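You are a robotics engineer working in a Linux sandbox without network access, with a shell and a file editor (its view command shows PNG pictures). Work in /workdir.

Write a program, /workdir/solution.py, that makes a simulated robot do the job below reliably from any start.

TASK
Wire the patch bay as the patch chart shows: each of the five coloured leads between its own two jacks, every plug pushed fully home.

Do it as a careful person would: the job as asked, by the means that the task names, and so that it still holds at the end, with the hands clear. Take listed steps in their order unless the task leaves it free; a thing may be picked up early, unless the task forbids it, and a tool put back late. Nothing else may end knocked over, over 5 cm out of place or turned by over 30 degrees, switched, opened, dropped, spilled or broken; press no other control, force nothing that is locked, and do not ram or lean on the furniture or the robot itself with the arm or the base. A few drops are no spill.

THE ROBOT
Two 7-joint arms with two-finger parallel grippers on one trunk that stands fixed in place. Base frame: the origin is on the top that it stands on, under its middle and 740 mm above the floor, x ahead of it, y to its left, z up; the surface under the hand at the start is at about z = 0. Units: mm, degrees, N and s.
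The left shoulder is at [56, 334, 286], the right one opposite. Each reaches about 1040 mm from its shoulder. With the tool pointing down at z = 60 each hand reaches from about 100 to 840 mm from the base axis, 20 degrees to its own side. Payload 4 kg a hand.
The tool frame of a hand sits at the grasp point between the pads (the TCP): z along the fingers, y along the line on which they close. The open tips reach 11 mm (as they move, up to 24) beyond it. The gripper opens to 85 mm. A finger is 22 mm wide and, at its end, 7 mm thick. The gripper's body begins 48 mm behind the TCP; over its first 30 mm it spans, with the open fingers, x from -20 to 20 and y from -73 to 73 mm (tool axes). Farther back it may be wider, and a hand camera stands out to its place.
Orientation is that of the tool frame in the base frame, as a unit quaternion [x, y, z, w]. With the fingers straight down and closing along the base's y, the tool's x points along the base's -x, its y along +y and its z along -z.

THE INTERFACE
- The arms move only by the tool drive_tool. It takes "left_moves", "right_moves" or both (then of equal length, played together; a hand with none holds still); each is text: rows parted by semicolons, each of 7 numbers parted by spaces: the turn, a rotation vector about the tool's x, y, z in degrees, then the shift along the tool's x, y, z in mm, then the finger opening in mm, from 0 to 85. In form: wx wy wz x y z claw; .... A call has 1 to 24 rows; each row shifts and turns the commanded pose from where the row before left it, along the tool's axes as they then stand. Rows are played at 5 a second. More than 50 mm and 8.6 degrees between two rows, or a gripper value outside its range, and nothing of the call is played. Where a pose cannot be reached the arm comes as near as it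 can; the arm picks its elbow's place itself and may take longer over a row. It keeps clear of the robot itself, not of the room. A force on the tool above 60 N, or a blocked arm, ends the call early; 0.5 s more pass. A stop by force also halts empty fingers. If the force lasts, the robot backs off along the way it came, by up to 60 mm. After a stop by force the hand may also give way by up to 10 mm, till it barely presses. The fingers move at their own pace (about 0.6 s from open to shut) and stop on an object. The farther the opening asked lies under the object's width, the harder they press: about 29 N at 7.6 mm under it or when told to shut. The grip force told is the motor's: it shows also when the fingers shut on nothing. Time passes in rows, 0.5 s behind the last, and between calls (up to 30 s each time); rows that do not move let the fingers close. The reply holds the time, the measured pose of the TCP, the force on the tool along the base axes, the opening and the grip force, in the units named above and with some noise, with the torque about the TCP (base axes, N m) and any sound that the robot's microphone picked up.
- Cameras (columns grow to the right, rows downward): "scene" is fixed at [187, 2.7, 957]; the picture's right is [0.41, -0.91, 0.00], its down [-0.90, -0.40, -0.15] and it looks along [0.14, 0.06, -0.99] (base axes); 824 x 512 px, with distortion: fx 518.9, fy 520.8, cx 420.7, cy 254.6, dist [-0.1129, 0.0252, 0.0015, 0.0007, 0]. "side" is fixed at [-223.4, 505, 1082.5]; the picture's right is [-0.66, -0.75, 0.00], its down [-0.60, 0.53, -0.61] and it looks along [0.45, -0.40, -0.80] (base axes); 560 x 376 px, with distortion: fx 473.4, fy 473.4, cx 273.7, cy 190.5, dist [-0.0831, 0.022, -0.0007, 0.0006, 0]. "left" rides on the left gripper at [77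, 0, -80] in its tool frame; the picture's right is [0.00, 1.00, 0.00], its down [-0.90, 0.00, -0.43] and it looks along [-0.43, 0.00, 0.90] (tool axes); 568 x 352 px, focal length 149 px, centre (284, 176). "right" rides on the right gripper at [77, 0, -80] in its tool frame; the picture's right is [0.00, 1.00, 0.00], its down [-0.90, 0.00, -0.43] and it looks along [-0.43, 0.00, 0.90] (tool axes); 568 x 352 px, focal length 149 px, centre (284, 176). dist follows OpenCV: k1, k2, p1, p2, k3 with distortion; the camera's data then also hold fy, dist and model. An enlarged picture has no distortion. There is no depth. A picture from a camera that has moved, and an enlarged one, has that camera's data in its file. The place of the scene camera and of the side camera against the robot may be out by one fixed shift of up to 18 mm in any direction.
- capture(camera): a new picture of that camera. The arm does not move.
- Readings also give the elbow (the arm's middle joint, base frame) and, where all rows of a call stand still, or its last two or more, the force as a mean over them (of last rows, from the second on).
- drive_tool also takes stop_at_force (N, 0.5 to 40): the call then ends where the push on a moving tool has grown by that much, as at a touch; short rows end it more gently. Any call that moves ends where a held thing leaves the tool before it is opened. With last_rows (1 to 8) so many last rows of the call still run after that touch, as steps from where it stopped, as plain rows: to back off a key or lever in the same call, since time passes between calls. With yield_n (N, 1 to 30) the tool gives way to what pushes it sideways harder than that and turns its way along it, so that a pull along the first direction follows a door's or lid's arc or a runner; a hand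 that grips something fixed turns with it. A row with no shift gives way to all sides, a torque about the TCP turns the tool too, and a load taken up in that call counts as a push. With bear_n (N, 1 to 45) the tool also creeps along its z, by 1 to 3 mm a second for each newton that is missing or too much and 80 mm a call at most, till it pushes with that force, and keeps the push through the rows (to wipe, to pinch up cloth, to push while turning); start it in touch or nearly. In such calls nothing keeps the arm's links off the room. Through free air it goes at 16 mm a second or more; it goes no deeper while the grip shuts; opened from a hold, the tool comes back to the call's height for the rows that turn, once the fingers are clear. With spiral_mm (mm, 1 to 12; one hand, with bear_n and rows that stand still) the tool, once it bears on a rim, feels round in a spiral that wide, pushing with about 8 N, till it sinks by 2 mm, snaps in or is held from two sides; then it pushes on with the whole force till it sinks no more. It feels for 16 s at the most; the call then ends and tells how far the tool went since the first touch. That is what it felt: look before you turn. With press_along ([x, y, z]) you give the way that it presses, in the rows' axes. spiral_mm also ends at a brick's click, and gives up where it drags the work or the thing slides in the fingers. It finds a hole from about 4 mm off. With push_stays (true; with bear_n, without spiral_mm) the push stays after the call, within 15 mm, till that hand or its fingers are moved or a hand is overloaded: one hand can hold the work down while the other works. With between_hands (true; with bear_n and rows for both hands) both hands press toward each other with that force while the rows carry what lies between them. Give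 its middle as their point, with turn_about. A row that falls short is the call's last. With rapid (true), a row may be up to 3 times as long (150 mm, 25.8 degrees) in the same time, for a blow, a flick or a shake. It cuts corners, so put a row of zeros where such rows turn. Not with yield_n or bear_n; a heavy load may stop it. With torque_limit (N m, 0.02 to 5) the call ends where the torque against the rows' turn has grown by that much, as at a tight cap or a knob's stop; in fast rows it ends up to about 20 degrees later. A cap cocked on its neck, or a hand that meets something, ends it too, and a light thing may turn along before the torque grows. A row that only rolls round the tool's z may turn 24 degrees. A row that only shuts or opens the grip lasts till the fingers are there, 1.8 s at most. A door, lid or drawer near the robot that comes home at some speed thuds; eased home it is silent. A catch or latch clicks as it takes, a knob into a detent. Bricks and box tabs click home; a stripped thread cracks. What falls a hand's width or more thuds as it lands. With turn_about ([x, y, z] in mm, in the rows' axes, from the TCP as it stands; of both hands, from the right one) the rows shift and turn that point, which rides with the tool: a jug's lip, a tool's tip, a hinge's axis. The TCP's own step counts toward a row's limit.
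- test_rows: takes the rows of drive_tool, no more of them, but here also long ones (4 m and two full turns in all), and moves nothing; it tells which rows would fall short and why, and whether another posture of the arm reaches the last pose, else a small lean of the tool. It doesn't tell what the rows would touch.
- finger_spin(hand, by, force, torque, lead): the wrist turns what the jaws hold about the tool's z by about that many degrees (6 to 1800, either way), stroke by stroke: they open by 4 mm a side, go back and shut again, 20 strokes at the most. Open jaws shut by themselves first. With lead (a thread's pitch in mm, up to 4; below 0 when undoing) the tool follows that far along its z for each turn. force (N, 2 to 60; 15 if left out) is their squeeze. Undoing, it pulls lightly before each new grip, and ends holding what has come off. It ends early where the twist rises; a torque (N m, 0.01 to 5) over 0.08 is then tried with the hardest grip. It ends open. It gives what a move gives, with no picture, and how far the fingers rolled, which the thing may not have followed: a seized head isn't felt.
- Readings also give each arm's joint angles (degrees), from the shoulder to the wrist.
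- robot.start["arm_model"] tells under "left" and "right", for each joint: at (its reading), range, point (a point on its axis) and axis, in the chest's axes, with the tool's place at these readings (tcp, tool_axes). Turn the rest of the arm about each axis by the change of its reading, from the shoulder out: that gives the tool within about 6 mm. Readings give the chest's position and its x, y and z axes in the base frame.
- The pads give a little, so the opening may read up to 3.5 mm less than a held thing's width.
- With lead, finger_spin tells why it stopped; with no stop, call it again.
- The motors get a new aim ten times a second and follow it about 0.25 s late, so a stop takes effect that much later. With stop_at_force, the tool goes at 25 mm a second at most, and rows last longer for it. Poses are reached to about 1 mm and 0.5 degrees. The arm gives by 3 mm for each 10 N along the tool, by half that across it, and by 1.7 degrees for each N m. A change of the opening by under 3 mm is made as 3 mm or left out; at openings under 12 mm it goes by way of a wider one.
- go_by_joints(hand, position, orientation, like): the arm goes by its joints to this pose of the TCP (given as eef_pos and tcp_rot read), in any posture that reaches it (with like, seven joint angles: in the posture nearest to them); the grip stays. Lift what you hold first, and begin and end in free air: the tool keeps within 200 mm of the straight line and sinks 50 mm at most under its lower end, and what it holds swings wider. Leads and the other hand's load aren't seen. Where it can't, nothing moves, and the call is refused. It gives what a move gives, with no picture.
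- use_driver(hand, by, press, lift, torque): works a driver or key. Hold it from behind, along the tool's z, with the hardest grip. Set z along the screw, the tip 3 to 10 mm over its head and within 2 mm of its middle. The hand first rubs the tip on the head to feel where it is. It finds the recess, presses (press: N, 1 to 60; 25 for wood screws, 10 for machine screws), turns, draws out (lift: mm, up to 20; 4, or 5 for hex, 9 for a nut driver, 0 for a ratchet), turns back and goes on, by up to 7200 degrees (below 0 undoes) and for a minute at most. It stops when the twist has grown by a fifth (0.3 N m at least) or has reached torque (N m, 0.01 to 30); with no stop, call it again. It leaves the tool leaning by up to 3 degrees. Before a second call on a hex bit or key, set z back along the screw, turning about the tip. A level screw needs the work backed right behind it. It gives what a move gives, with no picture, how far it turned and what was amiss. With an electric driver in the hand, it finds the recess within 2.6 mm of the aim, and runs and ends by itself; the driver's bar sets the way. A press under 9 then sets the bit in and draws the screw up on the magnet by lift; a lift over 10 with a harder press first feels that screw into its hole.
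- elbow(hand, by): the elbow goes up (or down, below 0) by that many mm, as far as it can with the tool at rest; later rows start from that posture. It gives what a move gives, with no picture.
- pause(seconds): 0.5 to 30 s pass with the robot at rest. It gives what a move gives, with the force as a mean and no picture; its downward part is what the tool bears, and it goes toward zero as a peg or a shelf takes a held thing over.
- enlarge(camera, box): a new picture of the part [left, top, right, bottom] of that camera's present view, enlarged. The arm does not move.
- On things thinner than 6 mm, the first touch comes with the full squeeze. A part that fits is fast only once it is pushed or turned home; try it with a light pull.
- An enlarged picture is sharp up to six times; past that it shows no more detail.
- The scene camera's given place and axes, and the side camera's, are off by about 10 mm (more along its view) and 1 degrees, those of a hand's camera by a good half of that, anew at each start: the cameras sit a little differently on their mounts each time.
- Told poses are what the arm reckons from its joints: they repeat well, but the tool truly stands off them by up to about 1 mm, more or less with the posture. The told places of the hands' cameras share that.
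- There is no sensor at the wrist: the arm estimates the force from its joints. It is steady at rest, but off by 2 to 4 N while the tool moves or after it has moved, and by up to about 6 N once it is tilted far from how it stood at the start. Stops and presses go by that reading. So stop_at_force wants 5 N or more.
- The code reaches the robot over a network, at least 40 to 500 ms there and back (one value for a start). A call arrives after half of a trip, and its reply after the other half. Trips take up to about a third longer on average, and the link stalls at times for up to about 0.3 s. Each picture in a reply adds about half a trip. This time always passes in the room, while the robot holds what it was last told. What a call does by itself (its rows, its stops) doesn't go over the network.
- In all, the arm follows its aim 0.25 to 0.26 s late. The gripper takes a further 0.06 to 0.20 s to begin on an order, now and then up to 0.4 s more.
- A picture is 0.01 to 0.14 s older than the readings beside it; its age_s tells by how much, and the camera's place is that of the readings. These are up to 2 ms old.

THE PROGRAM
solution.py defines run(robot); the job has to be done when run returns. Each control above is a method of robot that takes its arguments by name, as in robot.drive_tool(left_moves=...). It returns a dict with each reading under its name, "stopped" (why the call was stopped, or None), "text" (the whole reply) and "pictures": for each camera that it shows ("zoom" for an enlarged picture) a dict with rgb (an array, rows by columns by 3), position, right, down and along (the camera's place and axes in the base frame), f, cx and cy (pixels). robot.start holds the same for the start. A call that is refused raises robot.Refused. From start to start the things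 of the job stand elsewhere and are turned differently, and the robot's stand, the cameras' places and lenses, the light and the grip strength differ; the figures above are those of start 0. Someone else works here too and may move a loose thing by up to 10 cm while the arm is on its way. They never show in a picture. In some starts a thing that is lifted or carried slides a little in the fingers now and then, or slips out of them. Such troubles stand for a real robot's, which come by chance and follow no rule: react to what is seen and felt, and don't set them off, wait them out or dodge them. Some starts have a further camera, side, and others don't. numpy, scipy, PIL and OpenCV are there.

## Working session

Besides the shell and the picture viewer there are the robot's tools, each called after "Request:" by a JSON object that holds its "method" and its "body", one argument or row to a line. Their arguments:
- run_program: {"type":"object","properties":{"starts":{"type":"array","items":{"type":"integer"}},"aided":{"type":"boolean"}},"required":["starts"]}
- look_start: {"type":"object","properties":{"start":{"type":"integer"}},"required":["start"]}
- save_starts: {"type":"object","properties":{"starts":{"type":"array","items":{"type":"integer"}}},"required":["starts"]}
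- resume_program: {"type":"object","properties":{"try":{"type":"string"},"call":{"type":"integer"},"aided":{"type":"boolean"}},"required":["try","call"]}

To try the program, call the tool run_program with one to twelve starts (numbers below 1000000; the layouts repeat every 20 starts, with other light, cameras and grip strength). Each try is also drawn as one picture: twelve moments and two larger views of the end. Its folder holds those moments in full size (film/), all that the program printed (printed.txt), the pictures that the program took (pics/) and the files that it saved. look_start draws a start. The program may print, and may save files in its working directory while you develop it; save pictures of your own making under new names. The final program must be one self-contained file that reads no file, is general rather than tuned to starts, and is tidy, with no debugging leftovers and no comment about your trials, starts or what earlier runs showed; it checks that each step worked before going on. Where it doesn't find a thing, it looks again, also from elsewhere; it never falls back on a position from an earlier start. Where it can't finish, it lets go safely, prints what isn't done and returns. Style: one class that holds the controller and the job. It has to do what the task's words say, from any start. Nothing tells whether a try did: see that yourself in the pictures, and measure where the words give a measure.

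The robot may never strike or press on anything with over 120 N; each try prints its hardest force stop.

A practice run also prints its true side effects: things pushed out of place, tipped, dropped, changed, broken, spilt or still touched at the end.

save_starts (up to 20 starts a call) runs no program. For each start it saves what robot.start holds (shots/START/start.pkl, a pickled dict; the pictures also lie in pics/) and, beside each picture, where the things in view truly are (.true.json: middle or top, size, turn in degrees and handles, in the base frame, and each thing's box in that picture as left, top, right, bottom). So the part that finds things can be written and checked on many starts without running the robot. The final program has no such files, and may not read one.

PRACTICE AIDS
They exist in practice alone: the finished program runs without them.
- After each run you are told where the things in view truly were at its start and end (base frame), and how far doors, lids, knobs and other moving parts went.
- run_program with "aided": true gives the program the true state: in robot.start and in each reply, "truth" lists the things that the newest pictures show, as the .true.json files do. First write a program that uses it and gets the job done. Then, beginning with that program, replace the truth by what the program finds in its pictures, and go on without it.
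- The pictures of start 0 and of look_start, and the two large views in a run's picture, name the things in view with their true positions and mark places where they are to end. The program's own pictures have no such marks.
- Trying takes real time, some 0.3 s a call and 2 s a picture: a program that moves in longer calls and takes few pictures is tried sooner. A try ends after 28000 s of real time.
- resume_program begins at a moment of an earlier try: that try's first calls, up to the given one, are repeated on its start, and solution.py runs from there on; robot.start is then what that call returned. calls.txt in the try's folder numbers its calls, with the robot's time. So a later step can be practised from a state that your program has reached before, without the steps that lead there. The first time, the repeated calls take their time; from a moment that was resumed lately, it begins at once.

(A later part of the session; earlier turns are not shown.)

```bash
cd /workdir; cat src/g_job.py
```

```text
    # ------------------------------------------------------------ handling

    def holds_plug(self, hand):
        return 9.0 < self.readings[hand + "_opening"] < 17.0

    def sight(self, plan, colour):
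        """Looks at a plan's plug from close by; its pose, or None if it isn't there."""
        hand, where = plan["hand"], plan["plug"][:3]
        pictures = self.begin(plan) and self.take_pair(hand, plan["route"][:2], where, 65.0)
        if not pictures:
            return None
        self.look_for_bay(hand)
        near = [each for each, plugs in self.loose.items() if any(np.linalg.norm(plug[:3] - where) < 70 for plug in plugs)]
        self.note_plugs(pictures, near)
        plug = min(self.loose[colour], key=lambda plug: np.linalg.norm(plug[:3] - where), default=None)
        return plug if plug is not None and np.linalg.norm(plug[:3] - where) < 30 else None

    def take(self, plan, plug):
        """Grasps a plug from where the hand has looked at it, much as planned; the hold, or None with the hand empty."""
        hand, route = plan["hand"], plan["route"]
        options = []
        for grasp in self.grasps(hand, plug, plan["grasp"]["hold"][3], margin=0.0):
            change = wrap(grasp["stance"][3:] - route[3][3:])
            if np.linalg.norm(change) < 25:
                stance = np.r_[grasp["stance"][:3], route[3][3:] + change]
                options.append({"route": [backed(stance, far) for far in (np.linalg.norm(route[2] - route[3]), 18, 0)],
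                                "hold": grasp["hold"], "cost": grasp["cost"] + np.linalg.norm(change) / 40})
        grasp = self.playable(hand, options)
        if not grasp:
            return None
        if self.move(hand, grasp["route"][:2], step=30.0):
            self.move(hand, grasp["route"][2:], step=5.0, stop_at_force=10)
            if np.linalg.norm(self.tool(hand)[0] - grasp["route"][2][:3]) < 5.5:
                self.set_fingers(hand, 0.0)
                if self.holds_plug(hand):
                    return grasp["hold"]
        self.let_go(hand)
        return None

    def sight_hanging(self, hand, colour, route, near, reach, least):
        """Looks for a hanging plug from the first two stances of a route; its pose, or None."""
        pictures = self.take_pair(hand, route[:2], near + [[0, 0, 30], [0, 0, -50]], reach)
        return self.find_hanging(pictures, colour, near, reach, least) if pictures else None

    def catch(self, hand, colour, showing, options):
        """Grasps the plug that hangs from the other hand; the hold, or None with the hand empty."""
        self.active = hand
        plan = self.choose(options)
        self.set_fingers(hand, WIDE_GAP)
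        if not (plan and self.begin(plan)):
            return None
        self.ask("pause", seconds=5)
        plug = self.sight_hanging(hand, colour, plan["route"], showing["spot"], 90.0, 1.25)
        for _ in range(4):
            way = plug is not None and self.playable(hand, self.catch_ways(plug, showing["stance"]))
            if not way:
                break
            before, plug = plug, self.sight_hanging(hand, colour, way["route"], plug[:3], 30.0, 1.45)
            if plug is not None and np.linalg.norm(plug[:3] - before[:3]) < 12:
                route = [shifted(stance, plug[:3] - before[:3]) for stance in way["route"][2:]]
                if self.move(hand, route, step=12.0):
                    self.set_fingers(hand, 0.0)
                    if self.holds_plug(hand):
                        return way["hold"]
                    self.set_fingers(hand, WIDE_GAP)
                self.move(hand, route[:1], step=12.0)
                self.ask("pause", seconds=6)
        self.play(hand, [plan["route"][1:2]], [0])
        return None

    def let_go(self, hand):
        """Opens the fingers and draws the hand back along them, out of any cord, and up."""
        self.set_fingers(hand, GAP)
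        here = self.stance(hand)
        backs = [shifted(drawn_back(here, far), 12 * UP) for far in (150, 110, 70, 35, 0)]
        if not self.play(hand, [[back, raised(back, SAFE_Z)] for back in backs], range(0, 10, 2), step=25.0):
            self.move(hand, [raised(self.stance(hand), SAFE_Z)], step=25.0)

    def lift(self, hand):
        """Slowly draws a lead up by its held plug, as nearly straight and as high as the arm can."""
        here = self.stance(hand)
        inward = unit((self.models[hand]["points"][1] - here[:3]) * [1, 1, 0])
        routes, costs = [], []
        for height, far, slant in product((480.0, 420.0, 360.0, 280.0), (0, 70, 140), (here[5], 0.0, -45.0)):
            top = raised(shifted(here, far * inward), height)
            routes.append([shifted(here, 100 * UP), np.r_[top[:4], 0.0, slant]])
            costs.append((480 - height) / 50 + far / 100 + abs(slant - here[5]) / 200)
        self.play(hand, routes, costs, stop_at_force=18)

    def lay_down(self, hand):
        """Lowers a held lead to the desk, where plugs have lain before, and lets go of it."""
        here = self.stance(hand)
        ends = [np.r_[spot, 35.0, here[3] + turn, 0, 0] for spot in self.desk[:20] for turn in (0, -60, 60)]
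        others = [plug[:3] for plugs in self.loose.values() for plug in plugs]
        costs = [np.linalg.norm(end - here) / 200 + 3 * ramp(self.room_distance(end[:3]), 90, 30)
                 + 3 * any(np.linalg.norm(end[:3] - other) < 90 for other in others) for end in ends]
        self.play(hand, [[raised(here, 420), raised(end, 420), end] for end in ends], costs, step=25.0)
        self.let_go(hand)

    def stand_over(self, hand, jack, hold):
        """The route that stands a held plug over a jack and takes it home; None if there is no room.

        If the arm can't play one from its posture, it changes that first.
        """
        here, ways = self.stance(hand), self.insertions(hand, jack, hold)
        way = self.playable(hand, [
            {"route": [raised(self.over(home), here[2]), self.over(home), home],
             "cost": way["cost"] + abs(home[3] - here[3]) / 25}
            for way in ways for home in self.windings(way["stance"], here[3])])
        if way:
            return way["route"]
        plan = self.choose([dict(way, hand=hand, route=[self.over(way["stance"]), way["stance"]]) for way in ways])
        return [plan["route"][0], *plan["route"]] if plan and self.begin(plan) else None

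    def line_up(self, hand, jack, grasped):
        """Stands the held plug over a jack, as both measure; the stance in which it will be home, or None."""
        route = self.stand_over(hand, jack, grasped) if firm(grasped) else None
        for _ in range(4):
            if not (route and self.move(hand, route[:2], step=30.0) and self.holds_plug(hand)):
                break
            hold = self.measure_hold(hand, grasped)
            if hold is None and self.move(hand, [shifted(self.stance(hand), 30 * UP)]):
                hold = self.measure_hold(hand, grasped)
            if hold is None or not firm(hold):
                break
            picture = self.photograph(hand, self.on_bay(JACKS[jack]), 85.0)
            if not (self.track_bay(picture, least=0.2) or self.look_for_bay(hand)):
                break
            route = self.stand_over(hand, jack, hold)
            miss = route and route[1] - self.stance(hand)
            if route and np.linalg.norm(miss[:2]) < 25 and np.linalg.norm(miss[3:]) < 9:
                return shifted(route[2], self.jack_places(picture)[jack] - self.on_bay(JACKS[jack]))
        return None

    def sweep_to(self, hand, home, heading):
        """Brings the pin down beside its jack and low across it, to push the cords that lie there out of its way."""
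        high, low = shifted(self.over(home), 30 * UP), shifted(home, UP * (PIN_LENGTH + 3))
        routes = [[shifted(high, before * level(heading)), shifted(low, before * level(heading)),
                   shifted(low, -beyond * level(heading)), low] for before, beyond in ((23, 23), (23, 12), (16, 16), (16, 5))]
        self.move(hand, [high], step=25.0)
        self.play(hand, routes, range(0, 8, 2), step=5.0, stop_at_force=12)

    def enter(self, hand, home, offsets):
        """Feels for the jack's mouth at these offsets; the stance for home once the pin is in, or None.

        It gives up where the pin is stopped above the bay's top.
        """
        for offset in offsets:
            aim = shifted(home, turned(home[3]) @ np.r_[offset, 0])
            if not self.move(hand, [shifted(aim, UP * (PIN_LENGTH + 5))], step=25.0) or not self.holds_plug(hand):
                return None
            self.move(hand, [shifted(aim, UP * (PIN_LENGTH - 12))], step=2.5, stop_at_force=10)
            tip = self.stance(hand)[2] - aim[2] - PIN_LENGTH
            self.last_tips.append(tip)
            if tip < -7:
                return aim
            if tip > 3.5:
                return None
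            self.move(hand, [shifted(self.stance(hand, home[3]), 8 * UP)])
        return None

    def push_home(self, hand, home):
        """Pushes the pin down its jack and eases off; whether the plug was heard to snap home."""
        self.heard.discard("snap")
        goal = shifted(home, -4 * UP)
        for _ in range(3):
            self.move(hand, [goal], step=3.0, stop_at_force=40)
            push = self.readings[hand + "_contact_force"][2]
            if "snap" in self.heard or self.readings["stopped"] or push > 32:
                break
            goal = shifted(self.stance(hand), -3 * UP)
        self.last_push = (self.stance(hand)[2] - home[2], push, bool(self.readings["stopped"]))
        self.move(hand, [shifted(self.stance(hand), UP * 0.18 * max(push, 0))])
        return "snap" in self.heard

    def plug_in(self, hand, colour, jack, hold, anchor):
        """Puts a held plug, whose twin is at the anchor, into a jack; whether it went home."""
        self.anchor = anchor
        outward = self.bay[2] + 90 * np.sign(JACKS[jack, 1])
        for count, (offsets, sweep) in enumerate(TRIES):
            home = self.line_up(hand, jack, hold)
            if home is None:
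                break
            if sweep is not None:
                self.sweep_to(hand, home, outward + sweep)
            aim = self.enter(hand, home, offsets)
            if aim is not None and self.push_home(hand, aim):
                self.seated[jack] = colour
                break
            self.setbacks += [home] * (count % 2)
            self.move(hand, [raised(self.stance(hand), self.over(home)[2])], step=15.0)
        self.anchor = None
        return jack in self.seated

    def hand_over(self, hand, hold):
        """Raises a hand until the lead can hang from it once the other hand lets go."""
        self.active = hand
        plug, heading = self.tool(other_than(hand))[0], self.stance(hand)[3]
        tops = [self.hanger(plug - slack * UP, heading, slant, hold) for slack in (50, 100, 150) for slant in (-45.0, -10.0)]
        self.play(hand, [[top] for top in tops], range(0, 12, 2), step=30.0)

    def hold_both(self, colour, hold):
        """Has the free hand catch the twin of the active hand's plug; the pairing that they stand ready for, or None."""
        hand, other = self.active, other_than(self.active)
        for _ in range(6):
            self.take_turn(hand)
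            showing = self.holds_plug(hand) and self.choose(self.showings(hand, colour, hold))
            if not showing:
                break
            options = self.catches(other, colour, showing)
            shown = self.choose(options) and self.begin(showing) and self.holds_plug(hand)
            caught = self.catch(other, colour, showing, options) if shown else None
            if caught is not None:
                self.play(other, [[raised(showing["stance"], self.stance(other)[2] + 25)]], [0], step=30.0)
                self.active = hand
                ready = self.play(hand, [showing["route"][1:2]], [0], step=30.0)
                self.active = other
                if ready:
                    self.play(other, [[showing["stance"]]], [0], step=30.0)
                    return dict(showing, holds={hand: hold, other: caught})
                self.let_go(other)
            self.setbacks.append(showing["stance"])
        self.take_turn(hand)
        return None

    def seat_first(self, colour, hold):
        """Seats one plug of the lead that the active hand holds up, catching anew a plug that won't go in.

        The hand that holds the lead afterwards is the active one; gives its hold.
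        """
        for _ in range(4):
            pair = self.hold_both(colour, hold)
            if not pair:
                break
            first = self.active = pair["first"]
            second, hold = other_than(first), pair["holds"][first]
            way = pair["ways"][first]
            done = "anew" not in way and self.plug_in(first, colour, way["jack"], hold, self.tool(second)[0])
            if done or self.holds_plug(second):
                hold = pair["holds"][second]
                if not done:
                    self.hand_over(second, hold)
                self.active = first
                self.let_go(first)
                self.take_turn(second)
            if done:
                break
        return hold

    def best_pick(self, plugs):
        """The cheapest plan of either hand to take one of these plugs, with that hand ready; or None."""
        hand, other = self.active, other_than(self.active)
        plan = self.choose(self.picks(hand, plugs))
        if not plan or plan["cost"] > 2.5:
            options = self.picks(other, plugs)
            better = self.choose(options)
            if better and (not plan or better["cost"] < plan["cost"] - 1):
                self.take_turn(other)
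                plan = self.choose(options)
        if plan and self.openings[self.active] != GAP:
            self.set_fingers(self.active, GAP)
        return plan

    def take_loose(self, colour, variety):
        """Finds a lead on the desk and grasps one of its plugs; the hold, or None."""
        self.search_desk([colour], 12, 1, variety)
        if len(self.loose[colour]) == 1:
            self.survey(self.loose[colour][0], variety)
        plan = self.best_pick(self.loose[colour])
        if not plan:
            self.loose[colour] = []
            return None
        plug = self.sight(plan, colour)
        hold = None if plug is None else self.take(plan, plug)
        if hold is None:
            self.setbacks.append(plan["route"][3])
            self.survey(plan["plug"], variety)
        return hold

    def take_seated(self, jack):
        """Pulls a plug out of its jack; the hold, or None."""
        colour = self.seated.pop(jack)
        plan = self.best_pick([self.seated_plug(jack)])
        if plan and self.begin(plan):
            self.look_for_bay(self.active)
            hold = self.take(plan, self.seated_plug(jack))
            if hold is not None:
                self.move(self.active, [shifted(self.stance(self.active), (PIN_LENGTH + 15) * UP)], step=8.0)
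                if self.holds_plug(self.active):
                    self.heard.discard("pop")
                    self.proud.pop(jack, None)
                    return hold
                self.let_go(self.active)
            self.setbacks.append(plan["route"][3])
        self.seated[jack] = colour
        self.inspect()
        return None

    def wire(self, colour, variety):
        """One try at getting a lead into its jacks; a lead that is partly in is pulled and plugged anew."""
        taken = sorted(set(self.wiring[colour]) & set(self.seated), key=lambda jack: jack not in self.proud)
        hold = self.take_seated(taken[0]) if taken else self.take_loose(colour, variety)
        if hold is None:
            return
        self.loose[colour] = []
        if len(taken) < 2:
            self.lift(self.active)
            hold = self.seat_first(colour, hold)
        hand, jacks = self.active, self.open_jacks(colour)
        if len(jacks) == 2 and self.holds_plug(hand):
            self.lay_down(hand)
            return
        if len(jacks) == 1 and self.holds_plug(hand):
            twin = self.seated_plug(sum(self.wiring[colour]) - jacks[0])
            if not self.plug_in(hand, colour, jacks[0], hold, twin[:3]):
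                self.play(hand, [[shifted(self.stance(hand), -drop * UP)] for drop in (70, 45, 20)], range(3), stop_at_force=7)
        self.let_go(hand)
        if self.is_wired(colour):
            self.setbacks = []

    def is_wired(self, colour):
        return all(jack in self.seated and jack not in self.proud for jack in self.wiring[colour])

    # ------------------------------------------------------------ the job

    def find_things(self):
        """Finds the bay and the chart from afar, with the hands drawn aside if need be; whether they show."""
        pictures = self.robot.start["pictures"]
        for _ in range(4):
            found = [self.find_bay(picture, (380, 0), (280, 620)) for picture in pictures.values()]
            best, share, _ = max(found, key=lambda each: each[1])
            if share > 0.7:
                self.bay = np.median([bay for bay, share, _ in found if share > 0.7 and np.abs(bay - best).max() < 60], 0)
                self.chart, _ = self.find_chart(list(pictures.values()))
                return True
            for hand, side in zip(HANDS, (1, -1)):
                self.move(hand, [shifted(self.stance(hand), [-30.0, 60.0 * side, 40.0])])
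            pictures = {name: self.ask("capture", camera=name)["pictures"][name] for name in pictures}
        return False

    def read_wiring(self):
        """Reads the chart from close by, from another side if it doesn't read plainly."""
        hand = self.active
        for turn in (0, 30, -30, 15, -15):
            middle = self.on_chart(self.chart[None], np.zeros((1, 2)))[0, 0]
            options = self.views_of(hand, middle, 300.0, (25.0, 45.0))
            for option in options:
                option["cost"] = abs(wrap(option["route"][0][3] - self.chart[2] - 90 - turn)) / 20
            plan = self.choose([option for option in options if option["cost"] < 3])
            if plan and self.begin(plan):
                picture = self.photograph(hand, middle, 190.0)
                chart, plainness = self.find_chart([picture])
                if plainness > 0.75:
                    self.chart = chart
                    self.wiring = self.read_chart(picture)
                    if self.wiring:
                        return True
        return False

    def get_bearings(self):
        """Finds the bay, sets the hands' cameras right and reads the chart; whether the work can begin."""
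        if not self.find_things():
            return False
        for hand in 2 * HANDS:
            if hand not in self.mounts:
                self.take_turn(hand)
                self.calibrate(hand)
        for hand in reversed(self.mounts) if len(self.mounts) == 2 else ():
            self.take_turn(hand)
            if self.read_wiring():
                return True
        return False

    def inspect(self):
        """Looks at the bay from several sides and notes the plugs that have left their jacks or stand proud."""
        hand, seen_from, views = self.active, [], []
        self.take_turn(hand)
        for _ in range(7):
            if len(views) < 4 and self.fresh_view(hand, self.views_of(hand, self.on_bay(20 * UP), 330.0, (35.0,)), seen_from):
                self.tag = "inspect"
                picture = self.photograph(hand, self.on_bay(JACKS + 20 * UP), 30.0)
                if self.track_bay(picture, least=0.2) or self.look_for_bay(hand):
                    views.append((picture, self.jack_places(picture)))
        allowed = 2.5 if "pop" in self.heard else 4.0
        self.heard.discard("pop")
        for jack in list(self.seated) if views else ():
            rise, plainness = self.rise_of(views, jack)
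            self.proud.pop(jack, None)
            if plainness < 0.22:
                del self.seated[jack]
            elif rise > allowed:
                self.proud[jack] = rise

    def run(self):
        if not self.get_bearings():
            print("Not done: the bay or the chart could not be made out.")
            return
        self.search_desk(self.wiring, 4, 2)
        order = self.wiring_order()
        for lap in range(4):
            for colour, count in product(order, range(3)):
                if not self.is_wired(colour):
                    self.wire(colour, variety=2.0 * (lap + count > 1))
                    if "pop" in self.heard:
                        self.inspect()
            self.inspect()
            if all(map(self.is_wired, order)):
                break
        self.park(self.active)
        for colour in order:
            if not self.is_wired(colour):
                print(f"Not done: the {colour} lead is not home in both of its jacks.")
```

```bash
cd /workdir; cat src/d_see.py src/e_plugs.py | head -620
```

```text
    # ------------------------------------------------------------ pictures

    def corrected(self, picture, mount):
        """The picture with its camera's place and axes set right by a mount's shift and turn."""
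        axes = np.column_stack([picture["right"], picture["down"], picture["along"]])
        right, down, along = (axes @ Rotation.from_rotvec(mount[3:], degrees=True).as_matrix()).T
        return dict(picture, position=picture["position"] + axes @ mount[:3], right=right, down=down, along=along)

    def told_camera(self, hand):
        """The hand's camera as it stands now, from its place on the tool at the start."""
        start = self.robot.start
        first = start["pictures"][hand]
        place, axes = self.tool(hand)
        turn = axes @ Rotation.from_quat(start[hand + "_tcp_rot"]).as_matrix().T
        return dict(first, position=place + turn @ (first["position"] - start[hand + "_eef_pos"]),
                    **{axis: turn @ first[axis] for axis in ("right", "down", "along")})

    def photograph(self, hand, points, radius):
        """An enlarged picture of these points and of what lies within the radius round them."""
        mount = self.mounts.get(hand, np.zeros(6))
        camera = self.corrected(self.told_camera(hand), mount)
        around = np.reshape(points, (-1, 1, 3)) + radius * np.array(
            [camera["right"], -camera["right"], camera["down"], -camera["down"]])
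        pixels = project(camera, around.reshape(-1, 3))
        size = np.array(camera["rgb"].shape[1::-1], float)
        low, high = np.clip(pixels.min(0), 0, size), np.clip(pixels.max(0), 0, size)
        half = size / 2 * np.clip(((high - low) / size).max(), 1 / 6, 1)
        middle = np.clip((low + high) / 2, half, size - half)
        box = [int(x) for x in np.rint(np.r_[middle - half, middle + half])]
        told = self.ask("enlarge", camera=hand, box=box)["pictures"]["zoom"]
        return dict(self.corrected(told, mount), cast=self.casts.get(hand))

    def views_of(self, hand, target, distance, slants=(0.0, 20.0, 35.0), sweep=0.0):
        """Options that hold the hand's camera this far from a target and then sweep it sideways."""
        options = []
        for heading in self.stance(hand)[3] + np.arange(-180.0, 180.0, 22.5):
            for slant in slants:
                stance = stance_with(CAMERA_AT + [0, 0, distance], target, heading, slant)
                route = side_steps(stance, sweep)
                if self.route_clearance(hand, route) > 10:
                    options.append({"hand": hand, "route": route, "cost": slant / 30 + self.loop_cost(stance[None])[0]})
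        return options

    def fresh_view(self, hand, options, seen_from):
        """Goes to the view that differs most from the last few, and adds it to them; False if there is none."""
        for option in options if seen_from else ():
            apart = Rotation.from_matrix(axes_of(option["route"][0])) * Rotation.concatenate(seen_from[-4:]).inv()
            option["cost"] = -np.minimum(np.degrees(apart.magnitude()), 100).min() / 15
        plan = self.choose(options)
        if plan:
            self.begin(plan)
            seen_from.append(Rotation.from_matrix(self.tool(hand)[1]))
        return bool(plan)

    def search(self, score, start, spread, rounds=12, count=200):
        """Climbs a score by random trials in a narrowing cloud; the best trial and its score."""
        best, cloud = np.array(start, float), np.diag(np.square(spread, dtype=float))
        for _ in range(rounds):
            trials = self.random.multivariate_normal(best, cloud, count)
            trials[0] = best
            scores = score(trials)
            order = np.argsort(-scores)
            steps = trials[order[:count // 8]] - best
            best, cloud = trials[order[0]], 0.25 * cloud + 0.6 * steps.T @ steps / len(steps)
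        return best, scores[order[0]]

    # ------------------------------------------------------------ the bay

    @staticmethod
    def ring_map(grey, step):
        """How much each pixel of a top view looks like the middle of a jack, from -1 to 1."""
        reach = int(11 / step)
        radius = np.hypot(*np.mgrid[-reach:reach + 1, -reach:reach + 1]) * step
        ring = (ramp(radius, 2.7, 4.3) * ramp(radius, 8.8, 7.2)).astype(np.float32)
        seen = cv2.erode((grey > 0).astype(np.float32), np.ones(radius.shape))
        return np.pad(cv2.matchTemplate(grey, ring, cv2.TM_CCOEFF_NORMED), reach) * seen

    def find_bay(self, picture, middle, half):
        """The bay's x, y and heading from its grid of jacks, the share of them that show, and the grid's scale."""
        step = 1.5
        points = grid(np.add(half, 114), step) + np.r_[middle, BAY_TOP]
        rings = ramp(self.ring_map(sample(picture, log_grey(picture), points), step), 0.35, 0.75)
        rings = cv2.GaussianBlur(cv2.dilate(rings, np.ones((3, 3))), (0, 0), 0.7)
        edge, (rows, cols) = int(114 / step), rings.shape
        best = (None, -1.0, 1.0)
        for heading in np.arange(-200.0, -20.0, 1.5):
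            for scale in (0.92, 0.96, 1.0, 1.04, 1.08):
                offsets = np.rint(scale * JACKS @ turned(heading).T / step).astype(int)
                total = sum(rings[edge + j:rows - edge + j, edge + i:cols - edge + i] for i, j, _ in offsets)
                _, share, _, (col, row) = cv2.minMaxLoc(total / len(JACKS))
                if share > best[1]:
                    best = (np.r_[points[row + edge, col + edge, :2], heading], share, scale)
        return best

    def ring_sightings(self, picture, bay, scale):
        """The jacks that show plainly in a picture, and their pixels."""
        step, axes = 0.33, turned(bay[2])
        marks, pixels = [], []
        for jack in JACKS:
            middle = np.r_[bay[:2], BAY_TOP] + scale * axes @ jack
            grey = sample(picture, log_grey(picture), middle + scale * grid((19, 19), step) @ axes.T)
            quality, offset = self.peak(self.ring_map(grey, step))
            if quality > 0.7 and grey.min() > 0:
                marks.append(jack)
                pixels.append(project(picture, middle + scale * axes @ np.r_[offset * step, 0]))
        return np.reshape(marks, (-1, 3)), np.reshape(pixels, (-1, 2))

    @staticmethod
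    def peak(match):
        """The height of a map's peak and its place from the map's middle, to a part of a pixel."""
        _, height, _, (col, row) = cv2.minMaxLoc(match)
        if not (0 < row < match.shape[0] - 1 and 0 < col < match.shape[1] - 1):
            return 0.0, np.zeros(2)
        lines = np.array([match[row, col - 1:col + 2], match[row - 1:row + 2, col]])
        fine = (lines[:, 2] - lines[:, 0]) / np.maximum(4 * lines[:, 1] - 2 * lines[:, 0] - 2 * lines[:, 2], 1e-9)
        return height, [col, row] + fine - (np.array(match.shape[::-1]) - 1) / 2

    @staticmethod
    def top_points(pose, marks):
        """Marks of the bay's top in the base frame, for a pose of x, y, heading, rise and two tilts."""
        tilt = Rotation.from_rotvec([pose[4], pose[5], 0], degrees=True).as_matrix()
        return np.r_[pose[:2], BAY_TOP + pose[3]] + marks @ (turned(pose[2]) @ tilt).T

    def calibrate(self, hand):
        """Looks at the jacks from several sides and works out how the hand's camera sits on its mount."""
        sightings, seen_from = [], []
        for count in range(12):
            distance, slants = (230.0, (-40.0, -30.0)) if count % 2 else (290.0, (0.0, 20.0, 35.0))
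            if not self.fresh_view(hand, self.views_of(hand, self.on_bay(np.zeros(3)), distance, slants), seen_from):
                continue
            for radius in (60.0, 170.0):
                picture = self.photograph(hand, self.on_bay(JACKS), radius)
                bay, share, scale = self.find_bay(picture, self.bay[:2], (130, 130))
                if share > 0.6:
                    self.bay = bay
                    marks, pixels = self.ring_sightings(picture, bay, scale)
                    sightings += [(picture, marks, pixels)] * (len(marks) >= 6)
                    break
            if len(sightings) >= 6 and self.fit_mount(hand, sightings[-6:]):
                return True
        return False

    def fit_mount(self, hand, sightings):
        """Fits the camera's mount and the bay's pose to sightings of the jacks; False if they disagree."""
        def misses(x):
            return [(project(self.corrected(picture, x[:6]), self.top_points(x[6:], marks)) - pixels).ravel()
                    for picture, marks, pixels in sightings]

        def misfit(x):
            return np.r_[np.concatenate(misses(x)), x[:3] / 20, x[3:6] / 3, x[9] / 1.5, x[10:] / 0.5]

        x = least_squares(misfit, np.r_[np.zeros(6), self.bay, np.zeros(3)], loss="soft_l1").x
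        sightings = [(picture, *self.ring_sightings(self.corrected(picture, x[:6]), x[6:9], 1.0))
                     for picture, _, _ in sightings]
        x = least_squares(misfit, x, loss="soft_l1", f_scale=0.5).x
        self.last_quality = [np.abs(miss).mean() if len(miss) else 9 for miss in misses(x)]
        if any(len(miss) < 8 or np.abs(miss).mean() > 0.8 for miss in misses(x)):
            return False
        self.mounts[hand], self.bay = x[:6], x[6:9]
        pictures = [self.corrected(picture, x[:6]) for picture, _, _ in sightings]
        self.learn_top(hand, pictures, self.top_points(x[6:], grid(BAY_HALF - [14, 3], MAP_STEP)))
        return True

    def learn_top(self, hand, pictures, points):
        """Notes the camera's cast on the bay's grey top and, the first time, the print on that top."""
        colours = np.vstack([sample(picture, picture["rgb"], points[::8, ::8]).reshape(-1, 3) for picture in pictures])
        self.casts[hand] = np.median(log_hue(colours[colours.max(1) > 0])[:2], 1)
        if self.print_map is None:
            details = [fine_detail(sample(picture, log_grey(picture), points), 4 / MAP_STEP) for picture in pictures]
            self.print_map = np.mean(details, 0).astype(np.float32)

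    def match_top(self, picture, bay, reach, shrink, window=np.s_[:, :]):
        """How well the print on the bay's top fits a picture near a pose, and the shift that fits best."""
        step = MAP_STEP * shrink
        known = cv2.GaussianBlur(self.print_map, (0, 0), shrink / 2)[window][::shrink, ::shrink]
        corner = grid(BAY_HALF - [14, 3], MAP_STEP)[window][0, 0]
        border = int(reach / step)
        rows, cols = np.mgrid[-border:known.shape[0] + border, -border:known.shape[1] + border] * step
        points = self.top_points(np.r_[bay, 0, 0, 0], corner + np.stack([cols, rows, 0 * rows], -1))
        grey = cv2.GaussianBlur(log_grey(picture), (0, 0), shrink / 3)
        seen = fine_detail(sample(picture, grey, points), 4 / step)
        energy = cv2.matchTemplate(seen * seen, np.ones_like(known), cv2.TM_CCORR)
        own = np.sum(known * known)
        quality, offset = self.peak(cv2.matchTemplate(seen, known, cv2.TM_CCORR) / np.sqrt(own * np.maximum(energy, own)))
        return quality, (turned(bay[2]) @ np.r_[offset * step, 0])

    def track_bay(self, picture, reach=12, turns=np.arange(-2.0, 2.1, 1.0), least=0.25):
        """Brings the bay's pose up to date from a picture; False if it doesn't show there."""
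        poses = self.bay + np.outer(turns, UP)
        qualities, shifts = zip(*(self.match_top(picture, pose, reach, 3) for pose in poses))
        best = int(np.argmax(qualities))
        self.last_quality = qualities[best]
        if qualities[best] < least or best in (0, len(poses) - 1):
            return False
        low, high, next_high = qualities[best - 1:best + 2]
        turn = (turns[1] - turns[0]) * (next_high - low) / (4 * high - 2 * low - 2 * next_high)
        self.bay = poses[best] + shifts[best] + turn * UP
        return True

    def look_for_bay(self, hand):
        """Checks on the bay from where the hand is, far round its last pose if need be; whether it shows."""
        camera = self.told_camera(hand)
        sights = unit(self.on_bay(JACKS) - camera["position"])
        if np.mean((sights[:, 2] < -0.5) & (sights @ camera["along"] > 0.6)) < 0.5:
            return False
        picture = self.photograph(hand, self.on_bay(JACKS), 130.0)
        return self.track_bay(picture) or self.track_bay(picture, 140, np.arange(-90.0, 90.1, 1.5), 0.28)

    def jack_places(self, picture):
        """Where the jacks are, in height too, from how the pieces of the bay's print lie in a picture."""
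        spots, size = grid(BAY_HALF - [14, 3], MAP_STEP), int(32 / MAP_STEP)
        marks, pixels = [], []
        for row in range(0, len(spots) - size + 1, size // 2):
            for col in range(0, spots.shape[1] - size + 1, size // 2):
                window = np.s_[row:row + size, col:col + size]
                ink = np.square(self.print_map[window])
                quality, shift = self.match_top(picture, self.bay, 4, 1, window) if ink.mean() > 0.08 else (0.0, None)
                if quality > 0.6:
                    marks.append(np.average(spots[window].reshape(-1, 3), 0, ink.ravel()))
                    pixels.append(project(picture, self.on_bay(marks[-1]) + shift))
        marks, pixels = np.reshape(marks, (-1, 3)), np.reshape(pixels, (-1, 2))

        def misfit(pose):
            return np.r_[(project(picture, self.top_points(pose, marks)) - pixels).ravel(),
                         (pose[:3] - self.bay) / [4, 4, 2], pose[3] / 1.5, pose[4:] / 0.3]

        pose = least_squares(misfit, np.r_[self.bay, 0, 0, 0], loss="soft_l1", f_scale=0.5).x
        self.last_quality = (len(marks), pose[3], np.median(np.abs(misfit(pose))))
        return self.top_points(pose, JACKS)

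    # ------------------------------------------------------------ the chart

    @staticmethod
    def on_chart(charts, spots):
        """Spots of the chart's face, counted from the middle of its diagram, for a batch of chart poses."""
        up_face = spots[:, 1] + CHART_PANEL_AT
        local = np.column_stack([spots[:, 0], up_face * np.sin(CHART_LEAN), up_face * np.cos(CHART_LEAN)])
        return (charts * [1, 1, 0])[:, None] + local @ turned(charts[:, 2]).transpose(0, 2, 1)

    def find_chart(self, pictures):
        """The chart's x, y and heading, from its dark diagram on the pale card, and how plainly it shows."""
        along = np.linspace(-0.9, 0.9, 8)
        rim = np.vstack([[(t, s) for t in along for s in (-1, 1)], [(s, t) for t in along[1:-1] for s in (-1, 1)]])
        normals = np.where(np.abs(rim) == 1, rim, 0)
        dark = [rim * CHART_PANEL_HALF - normals * inset for inset in (3, 8)]
        pale = [rim * CHART_PANEL_HALF + normals * [wide, high] for wide, high in ((4, 3), (30, 5), (65, 4))]
        greys = [cv2.GaussianBlur(log_grey(picture), (0, 0), 1.0) for picture in pictures]

        def score(charts):
            total = 0.0
            for picture, grey in zip(pictures, greys):
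                inside = sample(picture, grey, self.on_chart(charts, np.vstack(dark))).reshape(len(charts), 2, -1)
< truncated lines 253-342 >
...points, cv2.INTER_CUBIC), -1, 0)
        normal = np.sqrt(np.maximum(y * y * xx - 2 * x * y * xy + x * x * yy, 0))
        along = np.sqrt(np.maximum(x * x * xx + 2 * x * y * xy + y * y * yy, 0))
        return np.log1p(np.maximum(normal - 0.7 * along, 0) / 0.25) @ weights / weights.sum()

    def floor_under(self, points):
        return BAY_TOP * np.all(np.abs(self.in_bay(points)[..., :2]) < BAY_HALF, -1)

    def barrel_rays(self, picture, tints):
        """Rays from the camera to the blobs of a colour that are as thick as a barrel."""
        barrel = picture["f"] * 2 * BARREL_RADIUS / picture["position"][2]
        blobs = cv2.GaussianBlur(tints[..., 0], (0, 0), barrel / 2.2) - cv2.GaussianBlur(tints[..., 0], (0, 0), 2 * barrel)
        size = int(1.5 * barrel) | 1
        rows, cols = np.nonzero((blobs == cv2.dilate(blobs, np.ones((size, size)))) & (blobs > 0.27))
        best = np.argsort(-blobs[rows, cols])[:12]
        rays = ray_of(picture, np.column_stack([cols[best], rows[best]]))
        return rays[rays[:, 2] < -0.2]

    def plug_scorer(self, pictures, colour):
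        """A function that scores plug poses in these pictures: by colour, or by blurred or sharp edges too."""
        tints = [self.tint_map(picture, colour) for picture in pictures]
        for picture in pictures:
            if "edges" not in picture:
                picture["edges"] = [self.edge_map(picture, blur) for blur in (2.2, 1.0)]

        def score(plugs, sharpness=None):
            fits = [self.plug_score(picture, tint, plugs) for picture, tint in zip(pictures, tints)]
            fit = (np.mean(fits, 0) + np.min(fits, 0)) / 2
            if sharpness is None:
                return fit
            edges = [self.edge_score(picture, picture["edges"][sharpness], plugs) for picture in pictures]
            return np.mean(edges, 0) + (1.0, 0.4)[sharpness] * fit

        return score, tints

    def find_plugs(self, pictures, colour):
        """The plugs of a colour that a pair of pictures shows, each with its score, the plainest first."""
        fit_of, tints = self.plug_scorer(pictures, colour)

        def score(plugs, sharpness=None):
            ends = plug_points(plugs, (-BARREL_HALF, BARREL_HALF, PIN_TIP - 3))
            sunk = np.maximum([4.0, 4.0, 0.0] + self.floor_under(ends) * [1, 1, 0] - ends[..., 2], 0).max(1)
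            return fit_of(plugs, sharpness) - 0.02 * sunk

        def polish(start):
            rough, _ = self.search(lambda plugs: score(plugs, 0), start, [1.5, 1.5, 2.5, 4, 9], rounds=6, count=100)
            return self.search(lambda plugs: score(plugs, 1), rough, [0.5, 0.5, 1, 1, 3], rounds=9, count=100)

        def rough_fit(origin, ray):
            """The best fit on or right beside a ray that is none of the plugs known so far."""
            trials = np.column_stack([origin + np.outer((heights - origin[2]) / ray[2], ray), headings, rises])
            flat = trials[(heights == heights[0]) & (rises == 0)]
            trials = np.vstack([trials, *(flat + [x, y, 0, 0, 0] for x, y, _ in grid((12, 12), 4).reshape(-1, 3))])
            for plug in known:
                trials = trials[np.linalg.norm(np.cross(trials[:, :3] - origin, unit(plug[:3] - origin)), axis=1) > 11]
            scores = score(trials) - 0.001 * np.abs(trials[:, 4]) if len(trials) else np.zeros(1)
            best = (None, 0.0)
            for _ in range(4):
                if scores.max() > 0.35 and best[1] < 0.8:
                    start = trials[np.argmax(scores)]
                    best = max(best, self.search(score, start, [3, 3, 3, 8, 10], rounds=6, count=80), key=lambda pair: pair[1])
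                    scores[np.abs(wrap(trials[:, 3] - start[3])) < 45] = 0.0
            return best

        def is_new(plug):
            return self.room_distance(plug[:3]) > -2 and all(
                to_segment(plug_points(plug, (-8, 0, 8)), *plug_points(other, (-45, BARREL_HALF))).min() > 10 for other in known)

        heights, headings, rises = (x.ravel() for x in np.meshgrid(
            np.r_[7.0, 14:130:8], np.arange(0, 360, 20.0), [0, -30, 30, -60, -85]))
        known = [self.seated_plug(jack) for jack in self.seated]
        found = []
        for picture, tint in zip(pictures, tints):
            for ray in self.barrel_rays(picture, tint):
                for _ in range(2):
                    plug, fit = rough_fit(picture["position"], ray)
                    if fit < 0.6 or not is_new(plug):
                        break
                    tilts = (0, -25, -50, -75) if plug[2] > 18 else (0,)
                    plug, edges = max((polish(np.r_[plug[:3], plug[3] + turn, tilt]) for turn in (0, 180) for tilt in tilts),
                                      key=lambda pair: pair[1])
                    if is_new(plug):
                        known.append(plug)
                        found.append((plug, fit_of(plug[None])[0], edges))
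        return sorted(found, key=lambda each: -each[1])

    @staticmethod
    def spot_map(picture, image, place, radius):
        """For each pixel of an image, how much it stands out as part of a spot of about this radius at a place."""
        size = radius * picture["f"] / ((place - picture["position"]) @ picture["along"])
        disc = cv2.getStructuringElement(cv2.MORPH_ELLIPSE, (int(4 * size) | 1,) * 2)
        return cv2.morphologyEx(cv2.GaussianBlur(image, (0, 0), size / 2.5), cv2.MORPH_TOPHAT, disc)

    def find_hanging(self, pictures, colour, near, reach, least):
        """The plug that a pair of pictures shows hanging pin down within reach of a place; or None.

        It is sought round the spots that both pictures show as dark as its boot or of its barrel's colour.
        """
        fit_of, tints = self.plug_scorer(pictures, colour)
        boots = [self.spot_map(picture, -log_grey(picture), near, 3.8) for picture in pictures]
        barrels = [self.spot_map(picture, tint[..., 0], near, BARREL_RADIUS + 2) for picture, tint in zip(pictures, tints)]

        def in_both(images, points):
            return np.min([sample(picture, image, points) for picture, image in zip(pictures, images)], 0)

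        def posed(trials):
            """Plug poses for places and tilts toward x and y."""
            return np.column_stack([trials[:, :3], heading_of(trials[:, 3:]), np.hypot(*trials[:, 3:].T) - 90])

        def score(trials, sharpness):
            dark = in_both(boots, plug_points(posed(trials), [BOOT_MIDDLE]))[:, 0]
            return fit_of(posed(trials), sharpness) + 0.3 * ramp(dark, 0.1, 0.6) - ramp(np.hypot(*trials[:, 3:].T), 45, 75)

        def polish(start):
            rough, _ = self.search(lambda trials: score(trials, 0), start, [2, 2, 3, 5, 5], rounds=6, count=100)
            return self.search(lambda trials: score(trials, 1), rough, [0.7, 0.7, 0.7, 2, 2], rounds=9, count=100)

        tilted = np.pad(grid((49, 49), 7).reshape(-1, 3)[:, :2], ((0, 0), (3, 0)))
        space = near + grid((reach, reach), 3).reshape(-1, 1, 3) + np.outer(np.arange(-0.7 * reach, reach, 3), UP)
        starts = []
        for images, along, count in ((boots, BOOT_MIDDLE, 50), (barrels, 0.0, 30)):
            spots, marks = (space - along * UP).reshape(-1, 3), in_both(images, space - along * UP).ravel()
            for _ in range(count):
                spots, marks = spots[marks > 0.15], marks[marks > 0.15]
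                if len(spots):
                    spot = spots[np.argmax(marks)]
                    trials = np.column_stack([spot - along * pin_way(posed(tilted)), tilted[:, 3:]])
                    scores = score(trials, 0)
                    starts.append((trials[np.argmax(scores)], scores.max()))
                    marks[np.linalg.norm(spots - spot, axis=1) < 7] = 0.0
        found = [polish(start) for start, _ in sorted(starts, key=lambda pair: -pair[1])[:6]]
        best, plainness = max(found, key=lambda pair: pair[1], default=(np.r_[near, 0, 0], 0.0))
        self.last_hang = (posed(best[None])[0], fit_of(posed(best[None]))[0], plainness, sorted(e for _, e in found))
        return posed(best[None])[0] if plainness > least else None

    def seated_plug(self, jack):
        return np.r_[self.on_bay(JACKS[jack]) + UP * (BARREL_HALF + self.proud.get(jack, 0.0)), 0.0, -90.0]

    def open_jacks(self, colour):
        return [jack for jack in self.wiring[colour] if jack not in self.seated]

    def loose_plugs(self, pictures, colour):
        """The plugs of a colour that show plainly in a pair of pictures and are not seated."""
        plugs = [plug for plug, fit, edges in self.find_plugs(pictures, colour) if fit > 0.68 and fit + edges > 2.03]
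        return [self.settled(plug, pictures) for plug in plugs[:len(self.open_jacks(colour))]]

    def settled(self, plug, pictures):
        """A plug that seems near the surface under it, moved along the line of sight to rest on that surface."""
        ends = plug_points(plug, (-BARREL_HALF, BARREL_HALF, PIN_TIP - 2))
        thickness = np.array([BARREL_RADIUS, BARREL_RADIUS, 0]) * np.cos(np.radians(plug[4])) + [0, 0, 2.5]
        gap = np.min(ends[:, 2] - thickness - self.floor_under(ends))
        sight = plug[:3] - np.mean([picture["position"] for picture in pictures], 0)
        if abs(gap) > np.linalg.norm(sight) / 70:
            return plug
        return np.r_[plug[:3] - gap * sight / min(sight[2], -0.5 * np.linalg.norm(sight)), plug[3:]]

    def take_pair(self, hand, route, target, radius):
        """Pictures of a target from each of two stances, or None if the hand doesn't get there."""
        pictures = []
        for stance in route:
            if not self.move(hand, [stance]):
                return None
            pictures.append(self.photograph(hand, target, radius))
        return pictures

    def note_plugs(self, pictures, colours):
        """Brings what is known of the loose plugs of these colours up to date from a pair of pictures."""
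        def in_view(plug):
            pixels = np.array([project(picture, plug[:3]) / picture["rgb"].shape[1::-1] for picture in pictures])
            return np.all((pixels > 0.08) & (pixels < 0.92))

        for colour in colours:
            seen = self.loose_plugs(pictures, colour)
            unseen = [old for old in self.loose[colour]
                      if not in_view(old) and all(np.linalg.norm(old[:3] - new[:3]) > 15 for new in seen)]
            self.loose[colour] = (seen + unseen)[:len(self.open_jacks(colour))]
            self.desk += [plug[:2] for plug in seen if plug[2] < 10]

    def survey(self, spot, variety=0.0):
        """Looks down on a spot of the desk and notes the bay and the loose plugs; False if no hand can."""
        target = np.r_[spot[:2], 0.0]
        for hand in (self.active, other_than(self.active)):
            options = [dict(view, cost=view["cost"] + variety * self.random.random())
                       for view in self.views_of(hand, target, 360.0, sweep=90.0)]
            if hand != self.active:
                if not self.choose(options):
                    break
                self.take_turn(hand)
            plan = self.choose(options)
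            pictures = plan and self.begin(plan) and self.take_pair(hand, plan["route"], target, 190.0)
            if pictures:
                if not self.track_bay(pictures[1], least=0.33):
                    self.look_for_bay(hand)
                self.note_plugs(pictures, [colour for colour in self.wiring if self.open_jacks(colour)])
                return True
        return False

    def search_desk(self, colours, count, enough, variety=0.0):
        """Surveys so many spots at most, until enough of the loose plugs of each of these colours are known."""
        spots = self.on_bay(np.array([[x, y, -BAY_TOP] for x, y in (
            (225, -40), (-225, -40), (40, 130), (0, -150), (0, 0), (-190, 110), (230, 110), (-180, -170), (180, -170),
            (380, -30), (-380, -30), (0, -280))], float))
        for spot in spots[:count]:
            if all(len(self.loose[colour]) >= enough for colour in colours):
                return
            self.survey(spot, variety=variety)

    def rise_of(self, views, jack):
        """How far a jack's plug stands proud in these views of the bay, and how plainly it shows at all."""
        rises = np.arange(-3.0, PIN_LENGTH - 1)
        fits = [self.plug_score(picture, self.tint_map(picture, self.seated[jack]),
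                                np.array([[*places[jack] + (BARREL_HALF + rise) * UP, 0.0, -90.0] for rise in rises]))
                for picture, places in views]
        fit = np.cbrt(np.mean(np.maximum(fits, 0) ** 3, 0))
        return rises[np.argmax(fit + 0.04 * (rises == 0))], fit.max()

    def measure_hold(self, hand, hold):
        """How the plug sits in the fingers now, if it was last known to sit in this hold; None if it doesn't show."""
        place, axes = self.tool(hand)
        picture = self.photograph(hand, place + np.array([held_point(hold, t) for t in (-26, 46)]) @ axes.T, 16.0)
        edges = [self.edge_map(picture, blur) for blur in (2.2, 1.0)]
        contact = held_point(hold, -AHEAD)

        def score(holds, sharpness):
            ways = hold_way(holds)
            way = ways @ axes.T
            plugs = np.column_stack([place + holds[:, :3] @ axes.T, heading_of(way), np.degrees(np.arcsin(way[:, 2]))])
            moved = held_point(holds, -AHEAD) - contact
            along = np.sum(moved * ways, 1)
            changes = np.column_stack([np.linalg.norm((moved - along[:, None] * ways)[:, ::2], axis=1) / 0.8, along / 2.5,
                                       moved[:, 1] / 1.0, (holds[:, 3:] - hold[3:]) / 2.0])
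            return self.edge_score(picture, edges[sharpness], plugs) - 0.025 * np.log1p(changes ** 2 / 3).sum(1)

        def moved_by(turn, slide):
            start = hold + [0, 0, 0, turn, 0]
            start[:3] = contact + (AHEAD + slide) * hold_way(start)
            return start

        def polish(start):
            return self.search(lambda holds: score(holds, 1), start, [0.7, 0.3, 0.7, 2, 0.7], rounds=10, count=120)

        starts = [moved_by(turn, slide) for turn in (-26, -13, 0, 13, 26, 40) for slide in (-6, -2, 2, 7, 12)]
        rough = [self.search(lambda holds: score(holds, 0), start, [1.5, 0.6, 1.5, 4, 1.5], rounds=4, count=64) for start in starts]
        rough.sort(key=lambda pair: -pair[1])
        found, fit = max((polish(start) for start, _ in rough[:6]), key=lambda pair: pair[1])
        sight = unit(found[:3] - CAMERA_AT)
        found, fit = max([(found, fit)] + [polish(found + np.r_[deeper * sight, turn, 0])
                                           for deeper, turn in ((-6, 0), (-3, 0), (3, 0), (6, 0), (-2, -5), (2, 5))],
                         key=lambda pair: pair[1])
        self.last_hold = (found, 0, fit)
        return found if fit > 1.08 or (fit > 0.8 and np.linalg.norm((found - hold) / [6, 3, 6, 14, 6]) < 1) else None
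```

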